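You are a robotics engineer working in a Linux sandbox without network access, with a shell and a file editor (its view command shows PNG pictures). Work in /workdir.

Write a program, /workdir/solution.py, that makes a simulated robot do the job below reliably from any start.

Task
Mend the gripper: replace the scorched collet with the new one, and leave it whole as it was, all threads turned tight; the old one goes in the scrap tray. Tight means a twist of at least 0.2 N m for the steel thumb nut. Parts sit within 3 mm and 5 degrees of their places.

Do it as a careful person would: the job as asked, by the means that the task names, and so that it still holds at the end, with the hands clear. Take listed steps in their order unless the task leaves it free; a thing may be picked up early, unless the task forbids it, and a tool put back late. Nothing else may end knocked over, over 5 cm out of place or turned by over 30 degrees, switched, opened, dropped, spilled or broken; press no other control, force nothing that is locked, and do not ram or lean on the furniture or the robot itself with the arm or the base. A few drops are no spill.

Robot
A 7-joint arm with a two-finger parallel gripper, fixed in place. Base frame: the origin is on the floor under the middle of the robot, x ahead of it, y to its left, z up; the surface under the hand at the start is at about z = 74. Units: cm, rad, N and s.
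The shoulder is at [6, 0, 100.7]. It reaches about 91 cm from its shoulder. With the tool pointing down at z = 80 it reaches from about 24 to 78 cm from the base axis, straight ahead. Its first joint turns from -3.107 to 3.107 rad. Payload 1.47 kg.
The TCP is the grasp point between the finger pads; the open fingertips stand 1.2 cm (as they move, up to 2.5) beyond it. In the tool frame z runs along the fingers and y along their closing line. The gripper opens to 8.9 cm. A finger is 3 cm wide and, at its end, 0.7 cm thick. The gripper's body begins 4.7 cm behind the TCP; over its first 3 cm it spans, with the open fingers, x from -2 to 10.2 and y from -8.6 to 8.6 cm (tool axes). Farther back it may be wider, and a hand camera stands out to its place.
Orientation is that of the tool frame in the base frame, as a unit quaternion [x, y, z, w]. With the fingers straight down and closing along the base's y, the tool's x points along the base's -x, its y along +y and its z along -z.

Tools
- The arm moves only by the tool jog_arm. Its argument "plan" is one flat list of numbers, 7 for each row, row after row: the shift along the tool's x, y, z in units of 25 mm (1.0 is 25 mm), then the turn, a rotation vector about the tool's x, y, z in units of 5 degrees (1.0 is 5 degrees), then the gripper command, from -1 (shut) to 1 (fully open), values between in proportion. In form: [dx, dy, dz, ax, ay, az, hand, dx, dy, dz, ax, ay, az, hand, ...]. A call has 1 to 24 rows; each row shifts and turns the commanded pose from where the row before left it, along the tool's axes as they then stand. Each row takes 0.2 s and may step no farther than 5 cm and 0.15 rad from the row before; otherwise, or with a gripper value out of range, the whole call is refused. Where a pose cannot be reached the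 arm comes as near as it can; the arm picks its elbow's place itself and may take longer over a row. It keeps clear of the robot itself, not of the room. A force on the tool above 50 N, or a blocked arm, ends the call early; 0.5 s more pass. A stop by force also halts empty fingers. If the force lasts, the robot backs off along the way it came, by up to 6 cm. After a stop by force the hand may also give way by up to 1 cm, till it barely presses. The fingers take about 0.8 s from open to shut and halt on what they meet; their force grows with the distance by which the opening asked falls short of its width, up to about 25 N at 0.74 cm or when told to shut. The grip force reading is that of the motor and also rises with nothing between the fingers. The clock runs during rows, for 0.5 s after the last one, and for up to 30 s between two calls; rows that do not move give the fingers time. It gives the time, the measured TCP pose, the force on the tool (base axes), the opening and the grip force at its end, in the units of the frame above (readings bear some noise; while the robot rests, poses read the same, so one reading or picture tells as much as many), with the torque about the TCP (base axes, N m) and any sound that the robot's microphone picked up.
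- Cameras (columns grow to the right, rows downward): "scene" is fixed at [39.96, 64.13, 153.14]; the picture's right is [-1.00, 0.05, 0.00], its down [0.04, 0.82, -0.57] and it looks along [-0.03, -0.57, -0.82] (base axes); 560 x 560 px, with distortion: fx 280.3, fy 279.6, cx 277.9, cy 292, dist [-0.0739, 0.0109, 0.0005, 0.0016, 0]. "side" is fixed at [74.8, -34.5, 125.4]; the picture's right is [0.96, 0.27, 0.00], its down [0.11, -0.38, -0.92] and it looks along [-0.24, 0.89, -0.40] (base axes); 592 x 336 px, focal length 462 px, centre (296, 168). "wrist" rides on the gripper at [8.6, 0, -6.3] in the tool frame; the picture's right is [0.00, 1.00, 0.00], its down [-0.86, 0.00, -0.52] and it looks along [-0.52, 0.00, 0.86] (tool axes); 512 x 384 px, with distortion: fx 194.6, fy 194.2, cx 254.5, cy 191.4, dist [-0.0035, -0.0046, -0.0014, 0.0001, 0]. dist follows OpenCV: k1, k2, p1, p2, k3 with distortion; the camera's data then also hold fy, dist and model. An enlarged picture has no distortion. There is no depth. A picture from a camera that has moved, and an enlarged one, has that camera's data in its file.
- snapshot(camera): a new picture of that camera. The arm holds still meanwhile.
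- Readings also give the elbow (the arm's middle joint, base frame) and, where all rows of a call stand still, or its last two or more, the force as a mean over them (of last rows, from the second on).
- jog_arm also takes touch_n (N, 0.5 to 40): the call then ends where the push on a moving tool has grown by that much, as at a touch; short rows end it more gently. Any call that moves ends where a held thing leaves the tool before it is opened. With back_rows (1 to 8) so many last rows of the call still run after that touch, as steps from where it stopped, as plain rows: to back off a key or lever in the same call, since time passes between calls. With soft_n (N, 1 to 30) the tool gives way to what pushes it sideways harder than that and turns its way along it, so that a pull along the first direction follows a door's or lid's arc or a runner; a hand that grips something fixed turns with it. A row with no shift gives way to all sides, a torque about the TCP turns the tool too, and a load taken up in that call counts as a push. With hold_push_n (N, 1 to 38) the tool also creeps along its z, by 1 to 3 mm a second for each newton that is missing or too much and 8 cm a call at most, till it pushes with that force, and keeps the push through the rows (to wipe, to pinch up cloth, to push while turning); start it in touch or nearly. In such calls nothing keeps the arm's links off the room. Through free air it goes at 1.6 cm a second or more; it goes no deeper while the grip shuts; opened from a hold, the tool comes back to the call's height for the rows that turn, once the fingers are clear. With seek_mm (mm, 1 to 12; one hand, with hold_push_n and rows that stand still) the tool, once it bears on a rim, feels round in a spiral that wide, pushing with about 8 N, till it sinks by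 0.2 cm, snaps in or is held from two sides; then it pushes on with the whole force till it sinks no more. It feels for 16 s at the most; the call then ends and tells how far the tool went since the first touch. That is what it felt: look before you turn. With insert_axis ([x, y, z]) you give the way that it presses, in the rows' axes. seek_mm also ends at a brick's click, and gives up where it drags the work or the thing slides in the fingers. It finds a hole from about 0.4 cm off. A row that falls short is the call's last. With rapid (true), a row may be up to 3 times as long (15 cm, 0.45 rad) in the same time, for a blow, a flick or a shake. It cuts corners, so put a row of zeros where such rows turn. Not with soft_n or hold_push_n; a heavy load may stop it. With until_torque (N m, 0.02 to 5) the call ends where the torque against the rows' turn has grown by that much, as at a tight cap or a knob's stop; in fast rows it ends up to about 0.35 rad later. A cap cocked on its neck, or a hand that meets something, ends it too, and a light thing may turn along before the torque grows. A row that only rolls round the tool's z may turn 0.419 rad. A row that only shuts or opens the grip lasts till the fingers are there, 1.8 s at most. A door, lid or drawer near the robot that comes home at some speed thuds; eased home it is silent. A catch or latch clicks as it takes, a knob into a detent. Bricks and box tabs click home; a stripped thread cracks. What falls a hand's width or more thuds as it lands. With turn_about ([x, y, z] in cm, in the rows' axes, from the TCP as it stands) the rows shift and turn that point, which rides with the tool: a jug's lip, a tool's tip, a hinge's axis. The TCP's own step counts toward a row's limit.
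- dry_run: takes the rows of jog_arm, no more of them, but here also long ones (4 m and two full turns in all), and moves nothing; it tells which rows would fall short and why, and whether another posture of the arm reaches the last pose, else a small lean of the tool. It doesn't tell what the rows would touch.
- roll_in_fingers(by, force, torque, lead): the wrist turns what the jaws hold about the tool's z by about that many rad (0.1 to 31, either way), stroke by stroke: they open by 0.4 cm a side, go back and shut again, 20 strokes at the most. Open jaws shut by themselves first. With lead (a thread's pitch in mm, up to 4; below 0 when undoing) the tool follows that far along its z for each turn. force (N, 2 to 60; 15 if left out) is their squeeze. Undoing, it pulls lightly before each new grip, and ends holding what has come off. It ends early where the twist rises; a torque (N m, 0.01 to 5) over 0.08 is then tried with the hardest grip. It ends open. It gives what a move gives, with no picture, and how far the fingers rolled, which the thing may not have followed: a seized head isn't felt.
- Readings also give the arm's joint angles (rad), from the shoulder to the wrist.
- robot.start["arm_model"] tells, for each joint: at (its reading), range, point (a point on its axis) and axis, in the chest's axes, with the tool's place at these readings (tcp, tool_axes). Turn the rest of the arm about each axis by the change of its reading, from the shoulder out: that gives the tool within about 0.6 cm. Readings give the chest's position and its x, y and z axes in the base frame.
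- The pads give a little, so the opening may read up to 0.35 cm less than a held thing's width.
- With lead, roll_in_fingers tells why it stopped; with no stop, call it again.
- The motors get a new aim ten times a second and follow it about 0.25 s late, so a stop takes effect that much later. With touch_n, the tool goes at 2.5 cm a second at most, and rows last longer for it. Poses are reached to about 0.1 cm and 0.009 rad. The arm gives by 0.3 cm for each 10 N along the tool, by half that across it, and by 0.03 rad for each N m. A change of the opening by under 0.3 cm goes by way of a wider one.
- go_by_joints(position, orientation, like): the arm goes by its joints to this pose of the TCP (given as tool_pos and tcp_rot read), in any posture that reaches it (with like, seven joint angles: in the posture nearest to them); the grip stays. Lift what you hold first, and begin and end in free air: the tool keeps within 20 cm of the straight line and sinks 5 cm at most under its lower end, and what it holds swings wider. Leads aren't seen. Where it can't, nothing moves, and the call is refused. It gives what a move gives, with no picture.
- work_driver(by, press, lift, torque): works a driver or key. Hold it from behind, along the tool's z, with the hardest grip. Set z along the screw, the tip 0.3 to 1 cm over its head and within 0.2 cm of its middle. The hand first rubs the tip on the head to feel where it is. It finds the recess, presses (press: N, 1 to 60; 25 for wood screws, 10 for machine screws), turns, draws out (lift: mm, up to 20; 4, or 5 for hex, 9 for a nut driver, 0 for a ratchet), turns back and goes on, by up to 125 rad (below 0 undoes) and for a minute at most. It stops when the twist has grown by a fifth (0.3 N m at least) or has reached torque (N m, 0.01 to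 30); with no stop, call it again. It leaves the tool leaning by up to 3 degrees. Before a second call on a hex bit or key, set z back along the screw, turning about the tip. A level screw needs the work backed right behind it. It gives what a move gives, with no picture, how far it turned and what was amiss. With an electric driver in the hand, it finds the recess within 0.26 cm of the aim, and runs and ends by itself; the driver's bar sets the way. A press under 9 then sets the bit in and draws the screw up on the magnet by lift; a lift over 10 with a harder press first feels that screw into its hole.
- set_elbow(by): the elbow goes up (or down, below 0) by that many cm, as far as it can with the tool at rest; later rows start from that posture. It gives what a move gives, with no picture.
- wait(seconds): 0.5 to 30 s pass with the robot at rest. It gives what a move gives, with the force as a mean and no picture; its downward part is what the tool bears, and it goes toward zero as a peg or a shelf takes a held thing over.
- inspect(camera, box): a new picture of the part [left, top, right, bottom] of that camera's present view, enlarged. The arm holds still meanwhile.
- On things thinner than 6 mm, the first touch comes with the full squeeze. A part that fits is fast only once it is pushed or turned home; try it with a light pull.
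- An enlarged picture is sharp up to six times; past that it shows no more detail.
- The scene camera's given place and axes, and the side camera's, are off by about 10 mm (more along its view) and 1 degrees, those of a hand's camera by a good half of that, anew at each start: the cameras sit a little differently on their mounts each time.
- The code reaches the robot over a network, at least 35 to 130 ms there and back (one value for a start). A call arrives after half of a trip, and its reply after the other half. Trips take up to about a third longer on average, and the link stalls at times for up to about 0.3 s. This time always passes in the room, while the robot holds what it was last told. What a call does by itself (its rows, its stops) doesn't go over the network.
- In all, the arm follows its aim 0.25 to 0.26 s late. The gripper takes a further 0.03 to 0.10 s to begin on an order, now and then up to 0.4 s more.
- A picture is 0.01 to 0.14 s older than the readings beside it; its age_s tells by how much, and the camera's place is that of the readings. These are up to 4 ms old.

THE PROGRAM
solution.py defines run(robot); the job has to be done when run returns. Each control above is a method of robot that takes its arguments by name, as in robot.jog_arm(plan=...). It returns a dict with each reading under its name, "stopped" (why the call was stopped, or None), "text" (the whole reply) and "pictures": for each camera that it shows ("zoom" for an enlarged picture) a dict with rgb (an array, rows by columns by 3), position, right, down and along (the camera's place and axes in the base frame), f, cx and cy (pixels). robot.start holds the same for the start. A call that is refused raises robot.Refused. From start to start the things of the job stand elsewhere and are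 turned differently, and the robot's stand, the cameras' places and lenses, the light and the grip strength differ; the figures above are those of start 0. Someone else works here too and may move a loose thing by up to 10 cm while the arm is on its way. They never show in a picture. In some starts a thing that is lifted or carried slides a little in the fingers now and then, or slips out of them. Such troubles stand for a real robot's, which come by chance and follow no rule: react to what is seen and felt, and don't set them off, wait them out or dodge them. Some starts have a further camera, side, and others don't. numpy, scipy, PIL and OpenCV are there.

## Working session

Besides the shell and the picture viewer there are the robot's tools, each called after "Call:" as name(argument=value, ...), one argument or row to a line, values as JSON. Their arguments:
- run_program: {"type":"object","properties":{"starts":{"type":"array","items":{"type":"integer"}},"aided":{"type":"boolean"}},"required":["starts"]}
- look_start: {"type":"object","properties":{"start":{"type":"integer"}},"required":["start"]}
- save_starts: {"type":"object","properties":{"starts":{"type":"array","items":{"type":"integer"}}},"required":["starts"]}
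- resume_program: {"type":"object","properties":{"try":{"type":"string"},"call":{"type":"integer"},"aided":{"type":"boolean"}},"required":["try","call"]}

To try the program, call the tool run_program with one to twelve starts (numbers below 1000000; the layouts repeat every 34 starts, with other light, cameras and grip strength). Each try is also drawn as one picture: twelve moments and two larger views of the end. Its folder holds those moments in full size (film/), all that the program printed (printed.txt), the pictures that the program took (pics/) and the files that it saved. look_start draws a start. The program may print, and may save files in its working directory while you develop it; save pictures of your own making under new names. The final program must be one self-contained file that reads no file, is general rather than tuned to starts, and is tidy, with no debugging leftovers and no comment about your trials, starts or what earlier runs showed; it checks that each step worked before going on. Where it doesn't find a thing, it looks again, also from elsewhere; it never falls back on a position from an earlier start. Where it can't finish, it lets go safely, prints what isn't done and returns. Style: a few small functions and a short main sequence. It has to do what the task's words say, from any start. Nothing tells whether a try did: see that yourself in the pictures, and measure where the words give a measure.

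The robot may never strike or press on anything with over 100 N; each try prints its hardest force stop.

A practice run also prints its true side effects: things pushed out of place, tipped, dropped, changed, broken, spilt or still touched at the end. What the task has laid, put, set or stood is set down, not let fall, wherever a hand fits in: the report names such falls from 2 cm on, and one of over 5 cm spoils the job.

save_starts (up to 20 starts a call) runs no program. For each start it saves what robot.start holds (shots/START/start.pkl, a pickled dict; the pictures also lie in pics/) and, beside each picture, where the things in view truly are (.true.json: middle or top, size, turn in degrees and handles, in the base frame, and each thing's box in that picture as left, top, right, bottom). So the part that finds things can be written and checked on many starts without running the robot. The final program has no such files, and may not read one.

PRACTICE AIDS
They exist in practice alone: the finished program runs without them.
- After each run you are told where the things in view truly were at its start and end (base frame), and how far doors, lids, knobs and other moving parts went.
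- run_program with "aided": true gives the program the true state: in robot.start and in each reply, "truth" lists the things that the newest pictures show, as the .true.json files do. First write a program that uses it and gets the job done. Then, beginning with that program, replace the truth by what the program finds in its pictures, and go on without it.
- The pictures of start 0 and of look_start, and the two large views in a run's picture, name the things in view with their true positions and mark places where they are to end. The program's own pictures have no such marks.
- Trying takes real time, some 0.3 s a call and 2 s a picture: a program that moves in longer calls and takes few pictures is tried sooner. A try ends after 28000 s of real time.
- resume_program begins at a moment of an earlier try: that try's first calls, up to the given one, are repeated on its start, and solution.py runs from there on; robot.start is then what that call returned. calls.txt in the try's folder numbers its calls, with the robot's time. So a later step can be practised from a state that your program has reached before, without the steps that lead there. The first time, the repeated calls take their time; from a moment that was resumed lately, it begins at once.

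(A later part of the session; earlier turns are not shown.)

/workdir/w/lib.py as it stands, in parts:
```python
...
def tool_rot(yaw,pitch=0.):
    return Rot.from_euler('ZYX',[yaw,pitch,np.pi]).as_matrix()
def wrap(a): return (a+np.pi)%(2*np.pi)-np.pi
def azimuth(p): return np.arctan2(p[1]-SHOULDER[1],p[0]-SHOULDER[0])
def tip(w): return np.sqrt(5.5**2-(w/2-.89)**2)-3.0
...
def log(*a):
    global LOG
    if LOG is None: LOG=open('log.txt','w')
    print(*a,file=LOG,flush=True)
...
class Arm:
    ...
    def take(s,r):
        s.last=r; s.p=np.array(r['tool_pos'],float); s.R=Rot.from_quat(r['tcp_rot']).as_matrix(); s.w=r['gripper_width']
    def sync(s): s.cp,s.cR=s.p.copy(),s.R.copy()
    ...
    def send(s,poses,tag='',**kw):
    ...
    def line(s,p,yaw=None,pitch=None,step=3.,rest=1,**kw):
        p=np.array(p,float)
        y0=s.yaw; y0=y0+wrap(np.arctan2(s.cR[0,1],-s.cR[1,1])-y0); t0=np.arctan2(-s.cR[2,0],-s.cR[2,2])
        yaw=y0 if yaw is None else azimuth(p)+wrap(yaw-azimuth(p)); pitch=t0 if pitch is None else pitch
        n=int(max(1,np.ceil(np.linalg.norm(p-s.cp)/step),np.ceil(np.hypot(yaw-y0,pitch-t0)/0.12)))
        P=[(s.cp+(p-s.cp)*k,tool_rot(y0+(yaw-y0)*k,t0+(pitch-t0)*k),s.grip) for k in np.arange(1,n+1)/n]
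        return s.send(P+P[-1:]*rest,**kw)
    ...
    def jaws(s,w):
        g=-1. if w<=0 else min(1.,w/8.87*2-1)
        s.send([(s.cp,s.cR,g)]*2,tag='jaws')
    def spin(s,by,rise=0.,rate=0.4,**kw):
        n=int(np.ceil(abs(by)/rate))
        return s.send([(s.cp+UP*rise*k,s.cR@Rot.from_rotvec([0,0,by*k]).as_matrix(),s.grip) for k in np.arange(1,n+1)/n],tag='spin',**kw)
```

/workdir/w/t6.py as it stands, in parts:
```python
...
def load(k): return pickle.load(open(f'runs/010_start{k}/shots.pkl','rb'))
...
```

View /workdir/w/m.png

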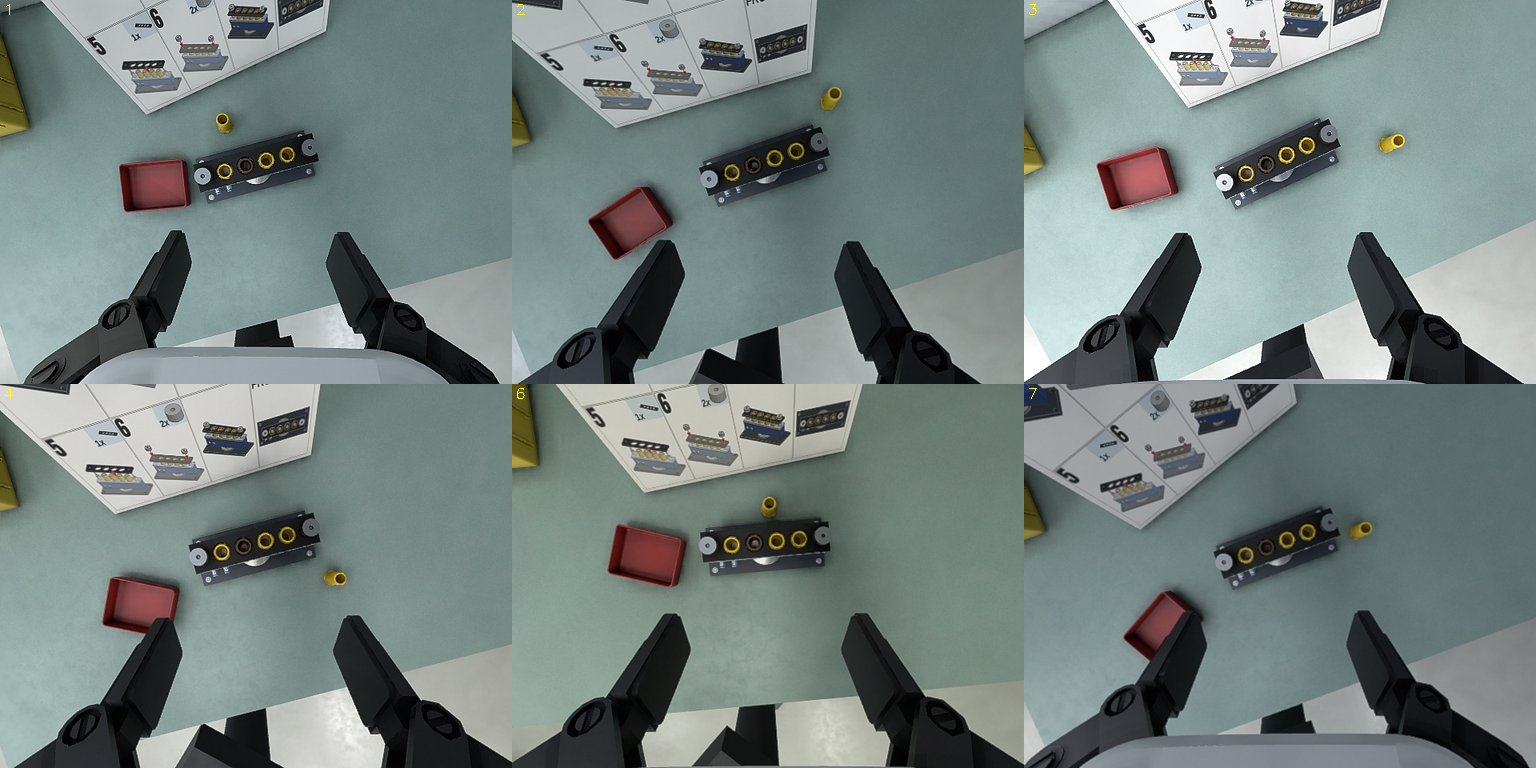

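```bash
cd /workdir; python3 - <<'E'
import pickle,numpy as np
for k in range(0,34):
    s=pickle.load(open(f'shots/{k}/start.pkl','rb'))
    print(k,s['tool_pos'],s['joint angles'],s['gripper_width'],s['chest position'])
print(s['arm_model'])
E
grep -n -B7 'PUT' runs/010_start2/log.txt | tail -75 | cut -c1-200
```

```text
0 [18.95, 40.18, 110.83] [1.25, -0.182, 0.009, 1.831, 0.002, 1.492, -1.885] 8.87 [0.0, 0.0, 100.69]
1 [33.76, -25.46, 113.33] [-0.569, -0.321, -0.138, 1.885, -0.042, 1.574, 2.44] 8.88 [-0.0, 0.01, 100.7]
2 [39.17, 0.32, 109.4] [1.426, -0.972, -0.799, 2.079, -0.653, 1.803, -2.414] 8.86 [-0.0, 0.0, 100.7]
3 [34.41, -24.8, 113.41] [-0.648, -0.316, -0.056, 1.881, -0.017, 1.576, 2.442] 8.88 [0.01, -0.01, 100.7]
4 [11.2, 51.48, 109.82] [1.468, 0.145, 0.003, 1.489, 0.0, 1.506, -1.67] 8.86 [-0.01, 0.02, 100.7]
5 [37.91, 9.87, 113.34] [1.433, -0.709, -0.7, 1.972, -0.44, 1.733, -2.354] 8.89 [0.01, -0.01, 100.69]
6 [40.57, 22.28, 105.05] [0.925, -0.244, -0.312, 2.042, -0.077, 1.332, -2.501] 8.86 [-0.01, -0.01, 100.69]
7 [36.1, -28.95, 109.43] [-0.562, -0.206, -0.178, 1.892, -0.037, 1.454, 2.409] 8.89 [0.0, 0.0, 100.69]
8 [29.81, -39.31, 112.69] [-1.009, -0.044, -0.017, 1.63, 0.0, 1.555, 2.115] 8.87 [0.0, -0.01, 100.7]
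9 [38.82, 4.99, 110.29] [1.354, -0.801, -0.744, 2.072, -0.513, 1.7, -2.429] 8.87 [0.0, 0.01, 100.69]
10 [41.02, 10.3, 113.99] [1.264, -0.506, -0.691, 1.881, -0.316, 1.66, -2.532] 8.88 [0.0, 0.02, 100.71]
11 [33.65, 31.78, 112.83] [0.806, -0.175, 0.042, 1.766, 0.007, 1.548, -2.293] 8.85 [-0.0, -0.01, 100.7]
12 [39.09, 2.37, 112.04] [1.497, -0.93, -0.775, 1.995, -0.623, 1.848, -2.368] 8.88 [0.01, -0.01, 100.71]
13 [34.2, -36.91, 113.73] [-0.909, -0.017, -0.01, 1.573, 0.0, 1.587, 2.222] 8.88 [0.01, 0.01, 100.69]
14 [42.99, -2.69, 104.6] [1.311, -0.852, -0.946, 2.128, -0.658, 1.595, -2.59] 8.88 [-0.01, 0.0, 100.71]
15 [7.63, 34.97, 103.91] [1.517, -0.44, 0.007, 2.258, 0.003, 1.323, -1.62] 8.93 [-0.01, -0.0, 100.71]
16 [39.02, -3.63, 109.6] [1.175, -0.866, -0.775, 2.086, -0.569, 1.726, -2.632] 8.89 [0.0, -0.01, 100.71]
17 [40.82, -12.98, 112.9] [-0.611, -0.347, 0.199, 1.915, 0.068, 1.566, 2.717] 8.86 [-0.01, 0.0, 100.71]
18 [25.69, 46.48, 106.84] [1.168, 0.087, 0.003, 1.646, 0.0, 1.408, -1.97] 8.87 [-0.01, 0.0, 100.71]
19 [28.61, 33.8, 107.4] [0.969, -0.244, 0.012, 1.991, 0.003, 1.396, -2.162] 8.88 [0.02, -0.0, 100.71]
20 [38.69, 13.68, 109.91] [1.26, -0.548, -0.627, 2.053, -0.311, 1.55, -2.429] 8.91 [0.02, 0.01, 100.7]
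21 [18.3, 30.87, 104.6] [1.183, -0.503, 0.007, 2.285, 0.003, 1.358, -1.953] 8.87 [-0.0, 0.01, 100.7]
22 [30.26, 43.8, 105.97] [1.059, 0.073, 0.005, 1.689, 0.0, 1.379, -2.075] 8.88 [-0.01, -0.01, 100.7]
23 [42.2, -13.31, 106.53] [-1.744, -0.764, 0.965, 2.039, 0.607, 1.597, 2.222] 8.89 [0.0, -0.0, 100.7]
24 [9.58, 39.27, 112.13] [1.473, -0.269, 0.007, 1.876, 0.002, 1.532, -1.663] 8.87 [0.0, 0.01, 100.73]
25 [38.95, 3.69, 112.49] [1.333, -0.782, -0.731, 1.998, -0.499, 1.754, -2.475] 8.87 [0.01, 0.01, 100.7]
26 [24.3, 30.9, 105.79] [1.04, -0.407, -0.003, 2.178, -0.002, 1.37, -2.105] 8.87 [0.01, -0.0, 100.7]
27 [39.06, 3.14, 104.88] [1.29, -0.862, -0.803, 2.234, -0.576, 1.587, -2.454] 8.87 [-0.0, 0.01, 100.7]
28 [18.77, 30.76, 111.24] [1.164, -0.475, 0.009, 2.075, 0.003, 1.543, -1.969] 8.88 [-0.0, 0.02, 100.7]
29 [37.67, 16.93, 108.18] [1.14, -0.475, -0.499, 2.101, -0.222, 1.468, -2.429] 8.9 [0.0, -0.01, 100.7]
30 [41.18, 1.41, 112.95] [1.433, -0.81, -0.82, 1.922, -0.576, 1.801, -2.492] 8.88 [-0.01, 0.01, 100.69]
31 [37.05, 3.57, 111.75] [1.279, -0.829, -0.677, 2.07, -0.489, 1.752, -2.456] 8.86 [-0.01, 0.01, 100.69]
32 [14.78, 38.83, 113.23] [1.349, -0.248, 0.0, 1.826, 0.0, 1.564, -1.792] 8.88 [0.0, -0.0, 100.69]
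33 [23.67, 31.02, 105.07] [1.061, -0.415, -0.007, 2.206, -0.003, 1.351, -2.086] 8.89 [0.01, -0.0, 100.71]
{'at': [1.06151, -0.41539, -0.00698, 2.20522, -0.00297, 1.35158, -2.08584], 'range': [[-3.05433, 3.05433], [-2.02458, 2.05949], [-3.05433, 3.05433], [-0.05236, 3.15905], [-3.05433, 3.05433], [-1.65806, 3.10669], [-3.05433, 3.05433]], 'point': [[6.0, 0.0, 0.0], [6.0, 0.0, 0.0], [0.24, -10.32, 26.81], [2.61, -6.15, 28.93], [19.93, 24.4, 29.05], [19.93, 24.4, 29.05], [23.67, 31.01, 19.35]], 'axis': [[0.0, 0.0, 1.0], [-0.8731, 0.4875, 0.0], [-0.1968, -0.3523, 0.915], [-0.8699, 0.4932, 0.0028], [0.4808, 0.8494, -0.2174], [-0.8703, 0.4926, -0.0001], [0.0001, 0.0, -1.0]], 'slides': [False, False, False, False, False, False, False], 'tcp': [23.67, 31.01, 4.37], 'tool_axes': [[-1.0, 0.0, -0.0001], [0.0, 1.0, 0.0], [0.0001, 0.0, -1.0]]}
178-   err [-0.02  0.09  0.3 ] 365.3 [64.77, 10.94, 76.42] yaw -44.9 tilt -0.0 -0.1 F [0.4, 0.3, -0.7] Tz 0.02 w 4.78 28.3 q 0.457 1.225 {'stopped': "stopped in row 6: the force on the tool changed by
179-   err [-0.09 -0.    0.32] 366.8 [64.7, 10.85, 76.44] yaw -44.9 tilt 0.1 -0.1 F [-0.4, -1.0, 0.1] Tz -0.03 w 4.78 28.1 q 0.456 1.225 {'stopped': "stopped in row 4: the force on the tool changed by
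180:PUT silver keeper plate [-0.09 -0.    0.02]
--
188-   err [0.11 0.02 0.  ] 380.8 [62.8, 29.88, 89.0] yaw -44.9 tilt -0.0 -0.1 F [-0.3, 1.1, -1.1] Tz 0.03 w 2.58 28.5 q 0.536 1.468 
189-HAND lifted scorched collet 2.58 [-0.02 -0.02  1.8 ] (-45.0, 0)
190-   err [0.18 0.35 0.04] 383.5 [41.48, 48.45, 89.04] yaw -44.9 tilt -0.0 -0.1 F [-0.37, 0.06, -0.08] Tz -0.02 w 2.58 27.9 q 0.632 1.953 
191-HAND carried scorched collet 2.58 [0.05 0.02 1.74] (-45.0, 1)
192-   err [-0.03  0.12  0.1 ] 388.4 [41.25, 48.27, 78.64] yaw -44.9 tilt -0.0 -0.1 F [0.0, 0.1, 0.0] Tz -0.02 w 2.58 27.3 q 0.569 2.019 
193-   err [-0.05  0.06  0.32] 390.6 [41.23, 48.21, 78.16] yaw -44.9 tilt -0.1 0.0 F [0.3, 0.3, -0.1] Tz 0.02 w 2.58 27.8 q 0.564 2.019 {'stopped': "stopped in row 7: the force on the tool changed by 
194-   err [-0.04  0.06  0.32] 392.2 [41.24, 48.21, 78.16] yaw -44.9 tilt -0.1 0.0 F [-0.5, 0.0, 0.9] Tz 0.01 w 2.58 27.8 q 0.564 2.018 {'stopped': "stopped in row 4: the force on the tool changed by 
195:PUT scorched collet [-0.04  0.06  0.02]
--
207-HAND lifted new collet 2.55 [-0.07 -0.03  1.74] (-34.0, 0)
208-   err [-0.11  0.1   0.08] 419.1 [62.59, 30.0, 89.08] yaw -44.8 tilt -0.0 0.3 F [0.41, 0.36, -0.17] Tz 0.02 w 2.55 27.8 q 0.442 1.429 
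209-HAND carried new collet 2.55 [ 0.01 -0.    1.78] (-34.0, 0)
210-   err [0.06 0.02 0.03] 420.6 [62.75, 29.92, 85.41] yaw -44.8 tilt -0.0 0.3 F [0.23, -0.31, -0.29] Tz 0.01 w 2.55 28.1 q 0.452 1.449 
211-   err [-0.02  0.03 -0.02] 422.8 [62.69, 29.94, 84.47] yaw -44.8 tilt 0.1 0.2 F [0.7, -0.6, -0.2] Tz 0.02 w 2.55 27.7 q 0.447 1.452 
212-   err [ 0.06 -0.02  0.15] 423.6 [62.75, 29.88, 84.13] yaw -44.8 tilt 0.0 0.4 F [0.5, -0.1, -0.2] Tz 0.03 w 2.55 27.4 q 0.445 1.45 
213-   err [ 0.03 -0.02  0.27] 425.6 [62.72, 29.88, 83.55] yaw -44.8 tilt 0.0 0.4 F [-0.3, -0.1, 3.5] Tz 0.01 w 2.55 28.1 q 0.442 1.454 
214:PUT new collet [ 0.03 -0.02 -0.03]
--
225-   err [ 0.09 -0.06  0.07] 446.0 [64.09, 28.54, 89.07] yaw -44.8 tilt -0.0 0.3 F [0.22, 0.66, -1.26] Tz 0.01 w 4.79 28.2 q 0.452 1.403 
226-HAND carried silver keeper plate 4.79 [-0.1   0.03  2.17] (-45.0, 0)
227-   err [ 0.06 -0.13  0.05] 447.3 [64.15, 28.41, 88.02] yaw -44.8 tilt -0.0 0.3 F [0.07, -0.22, -1.78] Tz -0.02 w 4.79 27.9 q 0.447 1.403 
228-   err [-0.09  0.11 -0.27] 449.6 [64.02, 28.61, 86.81] yaw -44.8 tilt -0.0 0.3 F [0.5, 0.3, -1.7] Tz -0.02 w 4.79 27.8 q 0.442 1.41 
229-   err [ 0.    0.08 -0.15] 451.7 [64.09, 28.62, 83.02] yaw -45.0 tilt 0.0 0.1 F [0.0, -2.7, -1.0] Tz -0.09 w 4.79 27.6 q 0.419 1.424 
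230-   err [-0.01  0.08  0.34] 453.3 [64.08, 28.62, 82.81] yaw -45.0 tilt -0.1 0.0 F [0.8, -3.0, -1.3] Tz 0.03 w 4.79 27.5 q 0.417 1.422 {'stopped': "stopped in row 5: the force on the tool changed by
231-   err [-0.02  0.08  0.31] 454.7 [64.07, 28.62, 82.78] yaw -45.0 tilt 0.0 0.1 F [-0.6, -2.3, 3.0] Tz -0.02 w 4.79 28.0 q 0.417 1.422 
232:PUT silver keeper plate [-0.02  0.08  0.01]
--
242-HAND lifted white spacer 1.59 [-0.06 -0.05  1.9 ] (-45.0, 0)
243-   err [ 0.26 -0.2  -0.17] 477.0 [58.04, 34.62, 88.83] yaw -45.0 tilt 0.0 0.1 F [0.5, 0.25, -0.15] Tz -0.01 w 1.59 27.6 q 0.492 1.553 
244-HAND carried white spacer 1.59 [-0.08 -0.02  1.93] (-45.0, 0)
245-   err [-0.03 -0.13 -0.1 ] 478.4 [57.79, 34.61, 88.23] yaw -45.0 tilt 0.0 0.1 F [-0.16, -0.19, -0.21] Tz 0.03 w 1.59 28.3 q 0.49 1.559 
246-   err [-0.07  0.06 -0.05] 480.6 [57.74, 34.76, 87.35] yaw -45.0 tilt -0.0 0.3 F [0.8, 1.8, 0.0] Tz -0.03 w 1.59 28.3 q 0.487 1.562 
247-   err [-0.06  0.03  0.31] 482.4 [57.76, 34.77, 84.64] yaw -45.0 tilt -0.0 0.3 F [2.3, 2.9, 0.6] Tz 0.01 w 1.59 28.4 q 0.499 1.583 
248-   err [-0.07  0.03  0.27] 484.4 [57.75, 34.77, 83.9] yaw -45.0 tilt 0.1 0.2 F [1.2, 1.3, 1.6] Tz -0.01 w 1.59 28.3 q 0.492 1.587 
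249:PUT white spacer [-0.07  0.03 -0.03]
--
260-   err [-0.14 -0.19  0.39] 505.3 [70.08, 22.19, 89.39] yaw -45.0 tilt 0.0 0.1 F [0.68, -0.19, 0.29] Tz 0.0 w 1.6 27.7 q 0.419 1.26 
261-HAND carried white spacer 1.6 [-0.06  0.05  1.79] (-45.0, 0)
262-   err [-0.12  0.01  0.21] 506.6 [70.18, 22.38, 88.4] yaw -44.9 tilt -0.1 0.1 F [0.24, 0.02, -0.25] Tz 0.01 w 1.6 28.1 q 0.415 1.262 
263-   err [ 0.06  0.06 -0.22] 508.8 [70.33, 22.43, 87.13] yaw -45.0 tilt -0.1 0.1 F [0.3, -0.5, -0.3] Tz 0.0 w 1.6 28.2 q 0.41 1.264 
264-   err [0.02 0.05 2.05] 510.2 [70.32, 22.42, 86.24] yaw -44.9 tilt -0.1 0.1 F [-0.3, -0.4, -0.4] Tz 0.01 w 1.6 28.1 q 0.403 1.265 {'stopped': "stopped in row 2: the force on the tool changed by as
265-   err [0.02 0.04 0.28] 515.5 [70.32, 22.41, 83.77] yaw -44.9 tilt -0.1 0.1 F [-0.1, -1.1, 0.6] Tz -0.03 w 1.6 27.9 q 0.393 1.269 {'stopped': "stopped in row 23: the force on the tool changed by a
266-   err [0.02 0.04 0.28] 517.0 [70.32, 22.41, 83.77] yaw -44.9 tilt -0.1 0.1 F [0.1, -0.2, -0.1] Tz -0.01 w 1.6 28.2 q 0.391 1.269 {'stopped': "stopped in row 4: the force on the tool changed by as
267:PUT white spacer [ 0.02  0.04 -0.02]
--
278-   err [ 0.2  -0.24  0.03] 537.5 [64.2, 28.36, 89.03] yaw -45.0 tilt 0.0 0.1 F [0.57, -0.13, -0.96] Tz -0.02 w 4.79 27.5 q 0.438 1.401 
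279-HAND carried black stripper plate 4.79 [0.04 0.05 2.13] (-45.0, 0)
280-   err [-0.08 -0.07 -0.03] 538.9 [63.92, 28.59, 87.9] yaw -45.0 tilt 0.0 0.1 F [0.16, 0.07, -0.64] Tz 0.0 w 4.79 27.7 q 0.435 1.41 
281-   err [ 0.05 -0.01 -0.02] 541.1 [64.03, 28.63, 87.0] yaw -45.0 tilt 0.0 0.1 F [0.2, 0.1, -1.7] Tz -0.01 w 4.79 27.5 q 0.429 1.41 
282-   err [-0.01 -0.07 -0.08] 542.1 [63.99, 28.59, 85.85] yaw -45.0 tilt 0.0 0.1 F [-0.1, -0.4, -1.1] Tz -0.01 w 4.79 27.9 q 0.424 1.414 
283-   err [-0.03  0.07  0.26] 544.2 [63.97, 28.73, 85.49] yaw -45.0 tilt 0.0 0.1 F [0.1, 0.2, 0.8] Tz 0.03 w 4.79 27.0 q 0.422 1.417 {'stopped': "stopped in row 7: the force on the tool changed by as
284-   err [-0.01  0.07  0.26] 545.6 [63.99, 28.73, 85.49] yaw -45.0 tilt 0.2 0.2 F [-1.8, 0.3, 3.5] Tz -0.01 w 4.79 27.3 q 0.422 1.415 
285:PUT black stripper plate [-0.01  0.07 -0.04]
--
296-   err [0.18 0.09 0.18] 570.5 [52.89, 31.84, 89.19] yaw 118.4 tilt -0.1 -0.1 F [-0.8, -0.7, -0.4] Tz -0.05 w 2.59 27.6 q 0.747 -1.216 
297-   err [0.06 0.04 0.06] 573.3 [57.84, 34.86, 89.06] yaw 179.7 tilt -0.1 -0.1 F [0.02, 0.02, -0.3] Tz 0.0 w 2.59 27.7 q 0.846 -2.222 
298-HAND carried steel thumb nut 2.59 [-0.06  0.04  1.76] (135.0, 0)
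299-   err [ 0.06 -0.01  0.  ] 574.6 [57.78, 34.77, 87.91] yaw -179.8 tilt 0.0 0.0 F [0.05, -0.03, -0.33] Tz -0.02 w 2.59 28.3 q 0.841 -2.222 
300-   err [0.09 0.09 0.18] 576.4 [57.83, 34.87, 87.39] yaw -179.8 tilt 0.0 0.0 F [-2.0, -0.3, 2.9] Tz -0.01 w 2.59 27.6 q 0.838 -2.22 
301-   err [0.05 0.08 0.19] 578.2 [57.77, 34.86, 86.9] yaw -179.8 tilt 0.0 0.0 F [-0.2, 1.6, -0.3] Tz 0.02 w 2.59 27.9 q 0.834 -2.217 {'stopped': "stopped in row 6: the force on the tool changed by as
302-   err [0.04 0.08 0.19] 579.4 [57.76, 34.86, 86.9] yaw -179.8 tilt 0.0 0.0 F [2.4, 1.9, 1.1] Tz 0.01 w 2.59 27.8 q 0.834 -2.217 
303:PUT steel thumb nut [ 0.04  0.08 -0.11]
--
345-HAND lifted steel thumb nut 2.65 [-0.01 -0.01  2.03] (-92.0, 1)
346-   err [ 0.01 -0.02  0.05] 693.4 [66.59, 19.29, 89.05] yaw 117.4 tilt -0.2 -0.0 F [0.4, -0.3, -0.5] Tz 0.01 w 2.65 27.7 q 0.405 -1.59 
347-   err [ 0.06 -0.1   0.03] 695.8 [70.28, 22.28, 89.03] yaw 164.9 tilt 0.0 0.0 F [0.19, 0.02, -0.2] Tz 0.0 w 2.65 27.9 q 0.513 -2.37 
348-HAND carried steel thumb nut 2.65 [-0.01  0.02  2.03] (118.0, 1)
349-   err [ 0.03 -0.15  0.03] 697.1 [70.23, 22.21, 88.21] yaw 164.9 tilt -0.1 0.0 F [-0.17, 0.18, -0.35] Tz 0.0 w 2.65 27.5 q 0.513 -2.367 
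350-   err [ 0.01  0.05 -0.12] 698.9 [70.22, 22.36, 87.37] yaw 164.9 tilt -0.1 0.0 F [-0.5, 0.7, -1.3] Tz 0.01 w 2.65 27.7 q 0.51 -2.363 
351-   err [-0.    0.04  0.13] 700.5 [70.2, 22.4, 87.11] yaw 164.9 tilt -0.1 0.0 F [-0.9, 2.0, 1.9] Tz 0.0 w 2.59 27.7 q 0.51 -2.361 
352:PUT steel thumb nut [-0.    0.04 -0.17]
```

```bash
cd /workdir; cat > w/exp_t.py <<'E'
def run(robot):
    a=Arm(robot); T=robot.start['truth']
    near=lambda T,name,p:min([t for t in T if t['name']==name],key=lambda t:np.linalg.norm(np.array(t['centre'][:2])-p[:2]))
    t=near(T,'black stripper plate',a.p); c=np.array([*t['centre'][:2],0.]); yaw=np.radians(t['yaw'])
    u=np.array([np.cos(yaw),np.sin(yaw),0]); az=azimuth(c); rad=np.array([np.cos(az),np.sin(az),0])
    a.line(a.p+UP*.1,azimuth(a.p)+2.2*np.sign(a.yaw-azimuth(a.p)))
    R=tool_rot(az,-.5); p=c-rad*8+UP*104
    a.take(robot.go_by_joints(position=list(p),orientation=list(Rot.from_matrix(R).as_quat()),like=[az,.2,0,1.2,0,1.2,0])); a.sync()
    studs=[c-u*8.8,c+u*8.8]
    def go(i,y):
        a.jaws(4.2); a.line([*a.cp[:2],max(90,a.cp[2])]); a.line(studs[i]+UP*90,az+y,0,rest=2); a.line(studs[i]+UP*(83.95+tip(2.7)),rest=3); a.jaws(0)
    def state(tag):
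        T=robot.inspect(camera='wrist',box=[0,0,512,384])['truth']
        log('STATE',tag,[(t['name'][:7],t['centre'],t['yaw'],t['tilt']) for t in T if 'nut' in t['name'] or 'plate' in t['name']])
    def creep(by,n,tag):
        out=[]
        for k in range(n):
            R=a.cR@Rot.from_rotvec([0,0,by]).as_matrix()
            a.send([(a.cp,R,a.grip)]*3)
            out.append('%.0f:%.2f'%(np.degrees(a.yaw),a.last['torque'][2]))
        log('CREEP',tag,' '.join(out)); state(tag)
    a.track=False
    go(0,0); state('start')
    creep(-.03,14,'A undo'); creep(-.1,8,'A undo more'); creep(.1,6,'A redo'); creep(.04,30,'A tighten'); a.jaws(4.2); a.jaws(0); creep(-.03,14,'A undo again')
    a.spin(-1)
    go(1,-2.5); creep(-.03,10,'B undo')
    a.spin(-4.7,.07); a.jaws(4.2); a.spin(5); a.jaws(0); a.spin(-5,.07); state('B loose')
    go(0,2.5); creep(.1,48,'A alone')
    go(1,2.5); a.spin(5,-.07,until_torque=.22);state('B1'); a.jaws(4.2); a.line(a.cp,az+2.5); a.jaws(0); creep(.1,48,'B after')
    a.jaws(4.2); a.line(a.cp+UP*10)
E
cat w/lib.py w/exp_t.py > solution.py
```

```text
(no output)
```

Call:
run_program(
  starts=[1,2],
  aided=true,
)

```text
start 1: the program ran to its end; ended at 295 s after 228 calls; force stops 0; side effects: none; picture: runs/011_start1/film.png
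truly, at the start (base frame, cm): collet middle [60.5, -9.6, 81.8], turned -90.0 degrees; new collet middle [71.0, -11.0, 76.0], turned 139.0 degrees; collet middle [60.5, -16.8, 81.8], turned -90.0 degrees; collet middle [60.5, -20.4, 81.8], turned -90.0 degrees; silver keeper plate middle [60.5, -15.0, 80.6], turned -90.0 degrees; black stripper plate middle [60.5, -15.0, 83.4], turned -90.0 degrees; white spacer middle [60.5, -6.2, 82.0], turned -90.0 degrees; steel thumb nut middle [60.5, -6.2, 84.5], turned -90.0 degrees; steel thumb nut middle [60.5, -23.8, 84.5], turned -90.0 degrees; scorched collet middle [60.5, -13.2, 81.8], turned -90.0 degrees; scrap top [62.1, 6.3, 74.4], turned -100.0 degrees
truly, at the end (base frame, cm): collet middle [60.5, -9.6, 81.8], turned -90.0 degrees; new collet middle [71.0, -11.0, 76.0], turned 139.0 degrees; collet middle [60.5, -16.8, 81.8], turned -90.0 degrees; collet middle [60.5, -20.4, 81.8], turned -90.0 degrees; silver keeper plate middle [60.5, -15.0, 80.6], turned -90.0 degrees; black stripper plate middle [60.4, -15.0, 83.4], turned -90.0 degrees; white spacer middle [60.5, -6.2, 82.0], turned -90.0 degrees; steel thumb nut middle [60.5, -6.2, 84.5], turned -174.0 degrees; steel thumb nut middle [60.5, -23.8, 84.5], turned -70.0 degrees; scorched collet middle [60.5, -13.2, 81.8], turned -90.0 degrees; scrap top [62.1, 6.3, 74.4], turned -100.0 degrees; leaflet middle [90.4, -14.4, 87.3], turned -80.0 degrees; scrap tray middle [62.1, 6.3, 75.5], turned -100.0 degrees

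start 2: the program ran to its end; ended at 303 s after 228 calls; force stops 0; side effects: none; picture: runs/011_start2/film.png
truly, at the start (base frame, cm): collet middle [60.2, 32.5, 81.8], turned -45.0 degrees; new collet middle [81.7, 22.8, 76.0], turned -35.0 degrees; collet middle [65.3, 27.4, 81.8], turned -45.0 degrees; collet middle [67.8, 24.8, 81.8], turned -45.0 degrees; silver keeper plate middle [64.0, 28.6, 80.6], turned -45.0 degrees; black stripper plate middle [64.0, 28.6, 83.4], turned -45.0 degrees; white spacer middle [57.8, 34.9, 82.0], turned -45.0 degrees; white spacer middle [70.2, 22.4, 82.0], turned -45.0 degrees; steel thumb nut middle [57.8, 34.9, 84.5], turned -45.0 degrees; steel thumb nut middle [70.2, 22.4, 84.5], turned -45.0 degrees; scorched collet middle [62.7, 29.9, 81.8], turned -45.0 degrees; scrap top [41.3, 48.1, 74.4], turned -31.0 degrees
truly, at the end (base frame, cm): collet middle [60.2, 32.5, 81.8], turned -45.0 degrees; new collet middle [81.7, 22.8, 76.0], turned -35.0 degrees; collet middle [65.3, 27.4, 81.8], turned -45.0 degrees; collet middle [67.8, 24.8, 81.8], turned -45.0 degrees; silver keeper plate middle [64.0, 28.7, 80.6], turned -45.0 degrees; black stripper plate middle [63.9, 28.6, 83.4], turned -45.0 degrees; white spacer middle [57.7, 34.8, 82.0], turned -45.0 degrees; white spacer middle [70.2, 22.4, 82.0], turned -45.0 degrees; steel thumb nut middle [57.8, 34.9, 84.5], turned -125.0 degrees; steel thumb nut middle [70.2, 22.4, 84.5], turned -28.0 degrees; scorched collet middle [62.7, 29.9, 81.8], turned -45.0 degrees; scrap top [41.3, 48.1, 74.4], turned -31.0 degrees; leaflet middle [78.4, 50.7, 87.3], turned -48.0 degrees; scrap tray middle [41.3, 48.1, 75.5], turned -31.0 degrees
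```

```bash
cd /workdir; grep -h -E 'CREEP|STATE|stopped' runs/011_start1/log.txt | cut -c1-700; echo; grep -h -E 'CREEP|stopped' runs/011_start2/log.txt | cut -c1-700
```

```text
STATE start [('silver ', [60.5, -15.0, 80.6], -90.0, 0), ('black s', [60.5, -15.0, 83.4], -90.0, 0), ('steel t', [60.5, -6.2, 84.5], -90.0, 0), ('steel t', [60.5, -23.8, 84.5], -90.0, 0)]
CREEP A undo -14:-0.10 -12:-0.06 -10:-0.04 -9:-0.05 -7:-0.04 -5:-0.07 -4:-0.05 -2:-0.06 -0:-0.03 2:-0.02 3:-0.05 5:0.01 7:-0.06 9:-0.04
STATE A undo [('silver ', [60.5, -15.0, 80.6], -90.0, 0), ('black s', [60.5, -15.0, 83.4], -90.0, 0), ('steel t', [60.5, -6.2, 84.5], -66.0, 0), ('steel t', [60.5, -23.8, 84.5], -90.0, 0)]
CREEP A undo more 14:-0.03 20:-0.02 26:-0.02 32:-0.01 37:0.00 43:0.00 49:-0.02 54:0.01
STATE A undo more [('silver ', [60.5, -15.0, 80.6], -90.0, 0), ('black s', [60.5, -15.0, 83.4], -90.0, 0), ('steel t', [60.5, -6.2, 84.5], -21.0, 0), ('steel t', [60.5, -23.8, 84.5], -90.0, 0)]
CREEP A redo 49:0.01 43:0.05 37:0.02 32:-0.01 26:0.00 20:0.07
STATE A redo [('silver ', [60.5, -15.0, 80.6], -90.0, 0), ('black s', [60.5, -15.0, 83.4], -90.0, 0), ('steel t', [60.5, -6.2, 84.5], -55.0, 0), ('steel t', [60.5, -23.8, 84.5], -90.0, 0)]
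CREEP A tighten 18:0.03 16:0.04 13:0.06 11:0.02 9:0.08 6:0.09 4:0.07 2:0.04 -0:-0.04 -3:-0.02 -5:0.08 -7:0.01 -10:0.06 -12:0.07 -14:0.13 -16:0.12 -18:0.12 -21:0.07 -23:0.12 -25:0.16 -27:0.19 -30:0.22 -32:0.22 -35:0.27 -37:0.19 -39:0.22 -41:0.24 -43:0.35 -46:0.25 -48:0.22
STATE A tighten [('silver ', [60.5, -15.0, 80.6], -90.0, 0), ('black s', [60.5, -15.0, 83.4], -90.0, 0), ('steel t', [60.5, -6.2, 84.5], -114.0, 0), ('steel t', [60.5, -23.8, 84.5], -90.0, 0)]
CREEP A undo again -47:-0.04 -45:-0.01 -44:-0.06 -42:-0.02 -40:-0.07 -39:-0.21 -37:-0.14 -35:-0.21 -34:-0.28 -32:-0.26 -30:-0.23 -28:-0.11 -27:-0.12 -25:-0.24
STATE A undo again [('silver ', [60.5, -15.0, 80.6], -90.0, 0), ('black s', [60.5, -15.0, 83.4], -90.0, 0), ('steel t', [60.5, -6.2, 84.5], -106.0, 0), ('steel t', [60.5, -23.8, 84.5], -90.0, 0)]
CREEP B undo -157:-0.04 -155:-0.04 -153:-0.03 -152:-0.04 -150:-0.03 -148:-0.03 -147:-0.01 -145:-0.04 -143:-0.03 -141:-0.03
STATE B undo [('silver ', [60.5, -15.0, 80.6], -90.0, 0), ('black s', [60.5, -15.0, 83.4], -90.0, 0), ('steel t', [60.5, -6.2, 84.5], -49.0, 0), ('steel t', [60.5, -23.8, 84.5], -73.0, 0)]
STATE B loose [('silver ', [60.5, -15.0, 80.6], -90.0, 0), ('black s', [60.5, -15.0, 83.4], -90.0, 0), ('steel t', [60.5, -6.2, 84.5], -49.0, 0), ('steel t', [60.5, -23.8, 84.7], 124.0, 0)]
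CREEP A alone 123:0.01 117:0.01 111:0.00 105:-0.03 99:0.05 94:0.04 88:0.01 82:0.04 77:0.01 71:0.01 65:0.02 60:0.02 54:0.06 48:0.06 42:0.02 36:0.13 31:0.11 25:0.17 19:0.08 14:0.22 8:0.26 3:0.25 -3:0.29 -9:0.14 -15:0.08 -21:0.02 -26:0.08 -32:0.24 -38:0.16 -44:0.13 -50:0.14 -55:0.06 -61:0.15 -66:0.32 -72:0.10 -78:0.13 -84:0.06 -90:-0.02 -95:0.18 -101:0.20 -107:0.15 -112:0.09 -118:0.03 -124:0.13 -129:0.25 -135:0.15 -141:0.15 -147:0.12
STATE A alone [('silver ', [60.5, -15.0, 80.7], -90.0, 1), ('black s', [60.4, -14.9, 83.4], -90.0, 1), ('steel t', [60.5, -6.2, 84.5], -174.0, 0), ('steel t', [60.5, -23.8, 84.7], 124.0, 0)]
STATE B1 [('silver ', [60.5, -15.0, 80.6], -90.0, 0), ('black s', [60.4, -15.0, 83.4], -90.0, 0), ('steel t', [60.5, -6.2, 84.5], -174.0, 0), ('steel t', [60.5, -23.8, 84.6], -162.0, 0)]
CREEP B after 123:0.05 117:0.03 111:0.09 106:0.08 100:0.06 94:0.09 88:0.12 82:0.08 77:0.09 71:0.00 65:0.08 60:0.09 54:0.04 48:0.04 42:0.04 37:0.03 31:0.10 25:0.09 19:0.07 14:0.10 8:0.06 2:0.07 -4:0.12 -9:0.11 -15:0.11 -21:0.06 -26:0.11 -32:0.12 -38:0.11 -44:0.03 -49:0.10 -55:0.05 -61:0.12 -66:0.06 -72:0.06 -78:0.10 -84:0.06 -89:0.12 -95:0.14 -101:0.09 -107:0.15 -112:0.06 -118:0.17 -124:0.09 -130:0.11 -135:0.14 -141:0.12 -147:0.08
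STATE B after [('silver ', [60.5, -15.0, 80.6], -90.0, 0), ('black s', [60.4, -15.0, 83.4], -90.0, 0), ('steel t', [60.5, -6.2, 84.5], -174.0, 0), ('steel t', [60.5, -23.8, 84.5], -70.0, 0)]

CREEP A undo 28:-0.09 30:-0.08 31:-0.10 33:-0.06 35:-0.08 36:-0.06 38:-0.09 40:-0.01 42:-0.07 44:-0.02 45:-0.05 47:-0.01 49:-0.04 50:-0.05
CREEP A undo more 56:0.00 62:-0.07 68:-0.05 73:-0.04 79:-0.04 85:-0.02 90:-0.01 96:-0.02
CREEP A redo 91:0.05 85:0.00 79:0.02 74:0.05 68:-0.03 62:0.02
CREEP A tighten 60:0.04 58:0.07 55:0.04 53:0.07 50:0.05 48:0.06 46:0.06 44:0.04 41:0.06 39:0.08 37:0.07 35:0.06 33:0.13 30:0.13 28:0.09 26:0.10 23:0.15 21:0.23 19:0.18 16:0.12 14:0.24 12:0.24 10:0.29 7:0.29 5:0.31 3:0.23 1:0.17 -2:0.24 -4:0.16 -7:0.15
CREEP A undo again -5:-0.14 -4:-0.17 -2:-0.10 0:0.01 2:0.01 3:-0.07 5:-0.02 7:-0.05 8:-0.08 10:-0.11 12:-0.11 14:0.00 15:-0.21 17:-0.08
CREEP B undo -115:-0.04 -113:-0.06 -112:-0.02 -110:-0.04 -108:-0.02 -106:-0.01 -105:-0.02 -103:-0.02 -101:-0.05 -100:-0.02
CREEP A alone 164:0.05 158:0.02 153:-0.03 147:0.00 141:0.04 135:-0.01 130:0.05 124:0.01 118:0.06 113:0.04 107:0.02 101:0.04 96:0.08 90:0.08 84:0.07 79:0.14 73:0.08 67:0.10 61:0.15 56:0.25 50:0.22 44:0.18 38:0.21 33:0.13 27:0.10 21:-0.02 16:0.20 10:0.27 4:0.22 -2:0.10 -8:-0.02 -13:0.05 -19:0.31 -24:0.26 -31:0.20 -36:0.07 -42:-0.03 -48:0.14 -53:0.29 -59:0.25 -65:0.14 -70:0.09 -76:0.11 -82:0.28 -87:0.24 -93:0.16 -99:0.12 -105:-0.04
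CREEP B after 164:0.05 159:0.07 153:0.09 147:0.06 141:0.07 136:0.08 130:0.05 124:0.06 118:0.06 113:0.05 107:0.02 101:0.07 96:0.08 90:0.10 84:0.08 78:0.08 73:0.12 67:0.08 61:0.09 56:0.09 50:0.06 44:0.07 38:0.07 33:0.06 27:0.02 21:0.12 15:0.12 10:0.14 4:0.10 -2:0.07 -7:0.10 -13:0.07 -19:0.11 -24:0.08 -30:0.04 -36:0.07 -42:0.06 -48:0.08 -53:0.15 -59:0.05 -65:0.21 -71:0.12 -76:0.18 -82:0.10 -88:0.11 -93:0.10 -99:0.16 -105:0.18
```

```bash
cd /workdir; for k in 1 2 3 4 6 7; do echo start $k; grep -m3 'jaws.* w 2\.[56]' runs/010_start$k/log.txt | sed 's/.* w /w /' | tr '\n' ';'; echo; grep -E 'ROLL' runs/010_start$k/log.txt | sed 's/.* Tz/Tz/' | cut -c1-330; done
```

```text
start 1
w 2.61 28.2 q -1.018 -0.665 ;w 2.68 28.2 q -1.534 1.857 ;w 2.67 28.2 q -1.545 1.862 ;
Tz -0.02 w 3.97 0.1 q -0.972 1.698 {'fingers rolled': 4.992, 'strokes': 5}
Tz 0.01 w 4.03 0.1 q -0.641 2.445 {'fingers rolled': 4.992, 'strokes': 2}
Tz 0.0 w 4.01 0.1 q -0.405 2.011 {'fingers rolled': 4.992, 'strokes': 3}
Tz 0.01 w 4.01 0.0 q -0.473 2.498 {'fingers rolled': 4.992, 'strokes': 2}
Tz 0.03 w 4.01 0.0 q -0.461 2.499 {'fingers rolled': 4.992, 'strokes': 2}
Tz -0.01 w 3.99 0.0 q -0.374 2.0 {'fingers rolled': 4.992, 'strokes': 3}
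Tz 0.02 w 3.99 0.2 q -0.457 2.508 {'fingers rolled': 4.992, 'strokes': 2}
Tz -0.02 w 4.05 0.1 q -0.525 1.278 {'fingers rolled': 4.992, 'strokes': 4}
Tz -0.02 w 4.01 0.1 q -0.679 2.583 {'fingers rolled': 4.992, 'strokes': 2}
Tz 0.03 w 4.06 0.0 q -0.606 2.272 {'fingers rolled': 4.992, 'strokes': 3}
Tz -0.01 w 4.07 0.0 q -0.607 2.325 {'fingers rolled': 4.992, 'strokes': 3}
Tz -0.01 w 4.03 0.0 q -0.689 2.759 {'fingers rolled': 4.992, 'strokes': 3}
Tz 0.0 w 4.02 0.1 q -0.682 2.751 {'fingers rolled': 4.992, 'strokes': 3}
Tz 0.02 w 4.04 0.1 q 0.12 -1.548 {'stopped': 'the twist at the wrist rose to the torque asked for', 'fingers rolled': 0.384, 'strokes': 2}
start 2
w 2.55 27.6 q -0.021 -0.01 ;w 2.66 27.7 q -0.113 2.505 ;w 2.6 27.9 q -0.127 2.494 ;
Tz -0.01 w 3.98 0.1 q 0.236 0.62 {'stopped': 'the twist at the wrist rose to the torque asked for', 'fingers rolled': 0.576, 'strokes': 2}
Tz -0.03 w 4.1 0.0 q 0.017 0.358 {'fingers rolled': 4.992, 'strokes': 3}
Tz 0.01 w 3.94 0.1 q 0.394 -1.756 {'stopped': 'the twist at the wrist rose to the torque asked for', 'fingers rolled': 0.506, 'strokes': 2}
start 3
w 2.53 23.5 q -0.211 0.7 ;w 2.63 23.5 q -0.246 2.47 ;w 2.69 24.1 q -0.25 2.471 ;
Tz 0.0 w 4.0 0.0 q 0.183 0.229 {'fingers rolled': 4.992, 'strokes': 3}
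Tz -0.02 w 4.06 0.0 q 0.056 0.18 {'stopped': 'the twist at the wrist rose to the torque asked for', 'fingers rolled': 3.159, 'strokes': 4}
Tz -0.01 w 4.1 0.0 q -0.236 0.37 {'stopped': 'the twist at the wrist rose to the torque asked for', 'fingers rolled': 3.63, 'strokes': 4}
start 4
w 2.6 22.3 q -0.213 0.929 ;w 2.66 21.8 q -0.243 2.457 ;w 2.59 21.8 q -0.239 2.456 ;
Tz -0.01 w 3.94 0.0 q 0.4 0.302 {'fingers rolled': 4.992, 'strokes': 3}
Tz -0.03 w 4.08 0.0 q -0.218 2.623 {'fingers rolled': 4.992, 'strokes': 2}
Tz -0.02 w 4.1 0.0 q -0.206 2.449 {'fingers rolled': 4.992, 'strokes': 2}
Tz -0.03 w 4.09 0.2 q -0.178 2.241 {'fingers rolled': 4.992, 'strokes': 3}
Tz -0.02 w 4.02 0.1 q -0.241 2.531 {'fingers rolled': 4.992, 'strokes': 2}
Tz 0.01 w 4.08 0.0 q -0.227 2.442 {'fingers rolled': 4.992, 'strokes': 2}
start 6
w 2.51 27.9 q 0.009 0.009 ;w 2.68 27.6 q -0.108 2.503 ;w 2.67 28.1 q -0.168 2.482 ;
Tz -0.03 w 3.95 0.2 q -0.11 2.327 {'fingers rolled': 4.992, 'strokes': 4}
Tz 0.0 w 3.96 0.1 q -0.283 2.73 {'fingers rolled': 4.992, 'strokes': 3}
Tz -0.02 w 3.96 0.0 q -0.29 2.728 {'fingers rolled': 4.992, 'strokes': 2}
Tz 0.04 w 3.99 0.2 q -0.288 2.697 {'fingers rolled': 4.992, 'strokes': 2}
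Tz 0.02 w 4.04 0.1 q -0.244 2.45 {'fingers rolled': 4.992, 'strokes': 2}
Tz 0.0 w 4.03 0.1 q 0.538 -1.766 {'stopped': 'the twist at the wrist rose to the torque asked for', 'fingers rolled': 1.03, 'strokes': 2}
Tz -0.01 w 3.93 0.0 q -0.194 1.754 {'fingers rolled': 4.992, 'strokes': 5}
Tz 0.01 w 3.97 0.0 q -0.305 2.381 {'fingers rolled': 4.992, 'strokes': 2}
Tz 0.01 w 3.91 0.1 q 0.485 -1.983 {'stopped': 'the twist at the wrist rose to the torque asked for', 'fingers rolled': 0.035, 'strokes': 2}
start 7
w 2.57 22.4 q -1.11 0.45 ;w 2.67 22.3 q -1.503 1.883 ;w 2.65 22.3 q -1.511 1.881 ;
Tz -0.02 w 4.0 0.1 q -1.923 0.681 {'fingers rolled': 4.992, 'strokes': 3}
Tz 0.01 w 3.99 0.2 q -1.841 0.344 {'fingers rolled': 4.992, 'strokes': 3}
Tz 0.03 w 4.03 0.0 q -1.794 0.009 {'fingers rolled': 4.992, 'strokes': 3}
Tz -0.04 w 4.1 0.1 q -1.85 0.374 {'fingers rolled': 4.992, 'strokes': 3}
Tz 0.02 w 4.06 0.1 q -2.196 2.248 {'fingers rolled': 4.992, 'strokes': 3}
Tz -0.02 w 4.07 0.1 q -1.899 0.496 {'stopped': 'the twist at the wrist rose to the torque asked for', 'fingers rolled': 2.496, 'strokes': 4}
```

```bash
cd /workdir; python3 - <<'E'
s=open('w/exp_t.py').read().split("    a.track=False")[0]
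s+='''    a.track=False
    def nut():
        T=robot.inspect(camera='wrist',box=[200,200,312,284])['truth']
        return near(T,'steel thumb nut',studs[0])['yaw']
    def regrip(y):
        a.jaws(4.2); a.line(studs[0]+UP*(83.95+tip(2.7)),az+y,0,rest=2); a.jaws(0)
    def after(tag):
        a.jaws(4.2); d=wrap(np.radians(y0-nut())); log('RESULT',tag,'%.0f deg'%np.degrees(d))
        for k in range(4):
            if abs(d)<.04: break
            regrip(0); a.spin(-d,rate=.05); a.jaws(4.2); d=wrap(np.radians(y0-nut()))
        log('   reset to %.0f'%np.degrees(d))
    def roll(**kw):
        r=robot.roll_in_fingers(**kw); a.take(r); a.sync(); a.grip=0; log('ROLL',r['stopped'],r.get('fingers rolled'),r.get('strokes'))
    go(0,0); y0=nut(); log('RESULT grip',a.last['grasp_force'])
    regrip(.6); a.spin(1.2,rate=.05); after('slow 1.2')
    regrip(1.2); a.spin(2.4,rate=.15); after('medium 2.4')
    regrip(2); a.spin(4,rate=.4); after('fast 4')
    regrip(1); a.jaws(4); roll(by=2,force=60,torque=.5,lead=1); after('roll 60 .5')
    regrip(1); a.jaws(4); roll(by=2,force=60,torque=.25,lead=1); after('roll 60 .25')
    regrip(1); a.jaws(4); roll(by=2,force=60); after('roll 60')
    for tq in(.2,.25,.3,.35):
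        for rate in(.05,.2):
            regrip(1); ok=a.spin(2,rate=rate,until_torque=tq); after('until %.2f rate %.2f stopped %s at %.0f'%(tq,rate,not ok,np.degrees(az+1-a.yaw)))
    a.jaws(4.2); a.line(a.cp+UP*10)
'''
open('w/exp_t2.py','w').write(s)
E
cat w/lib.py w/exp_t2.py > solution.py
```

```text
(no output)
```

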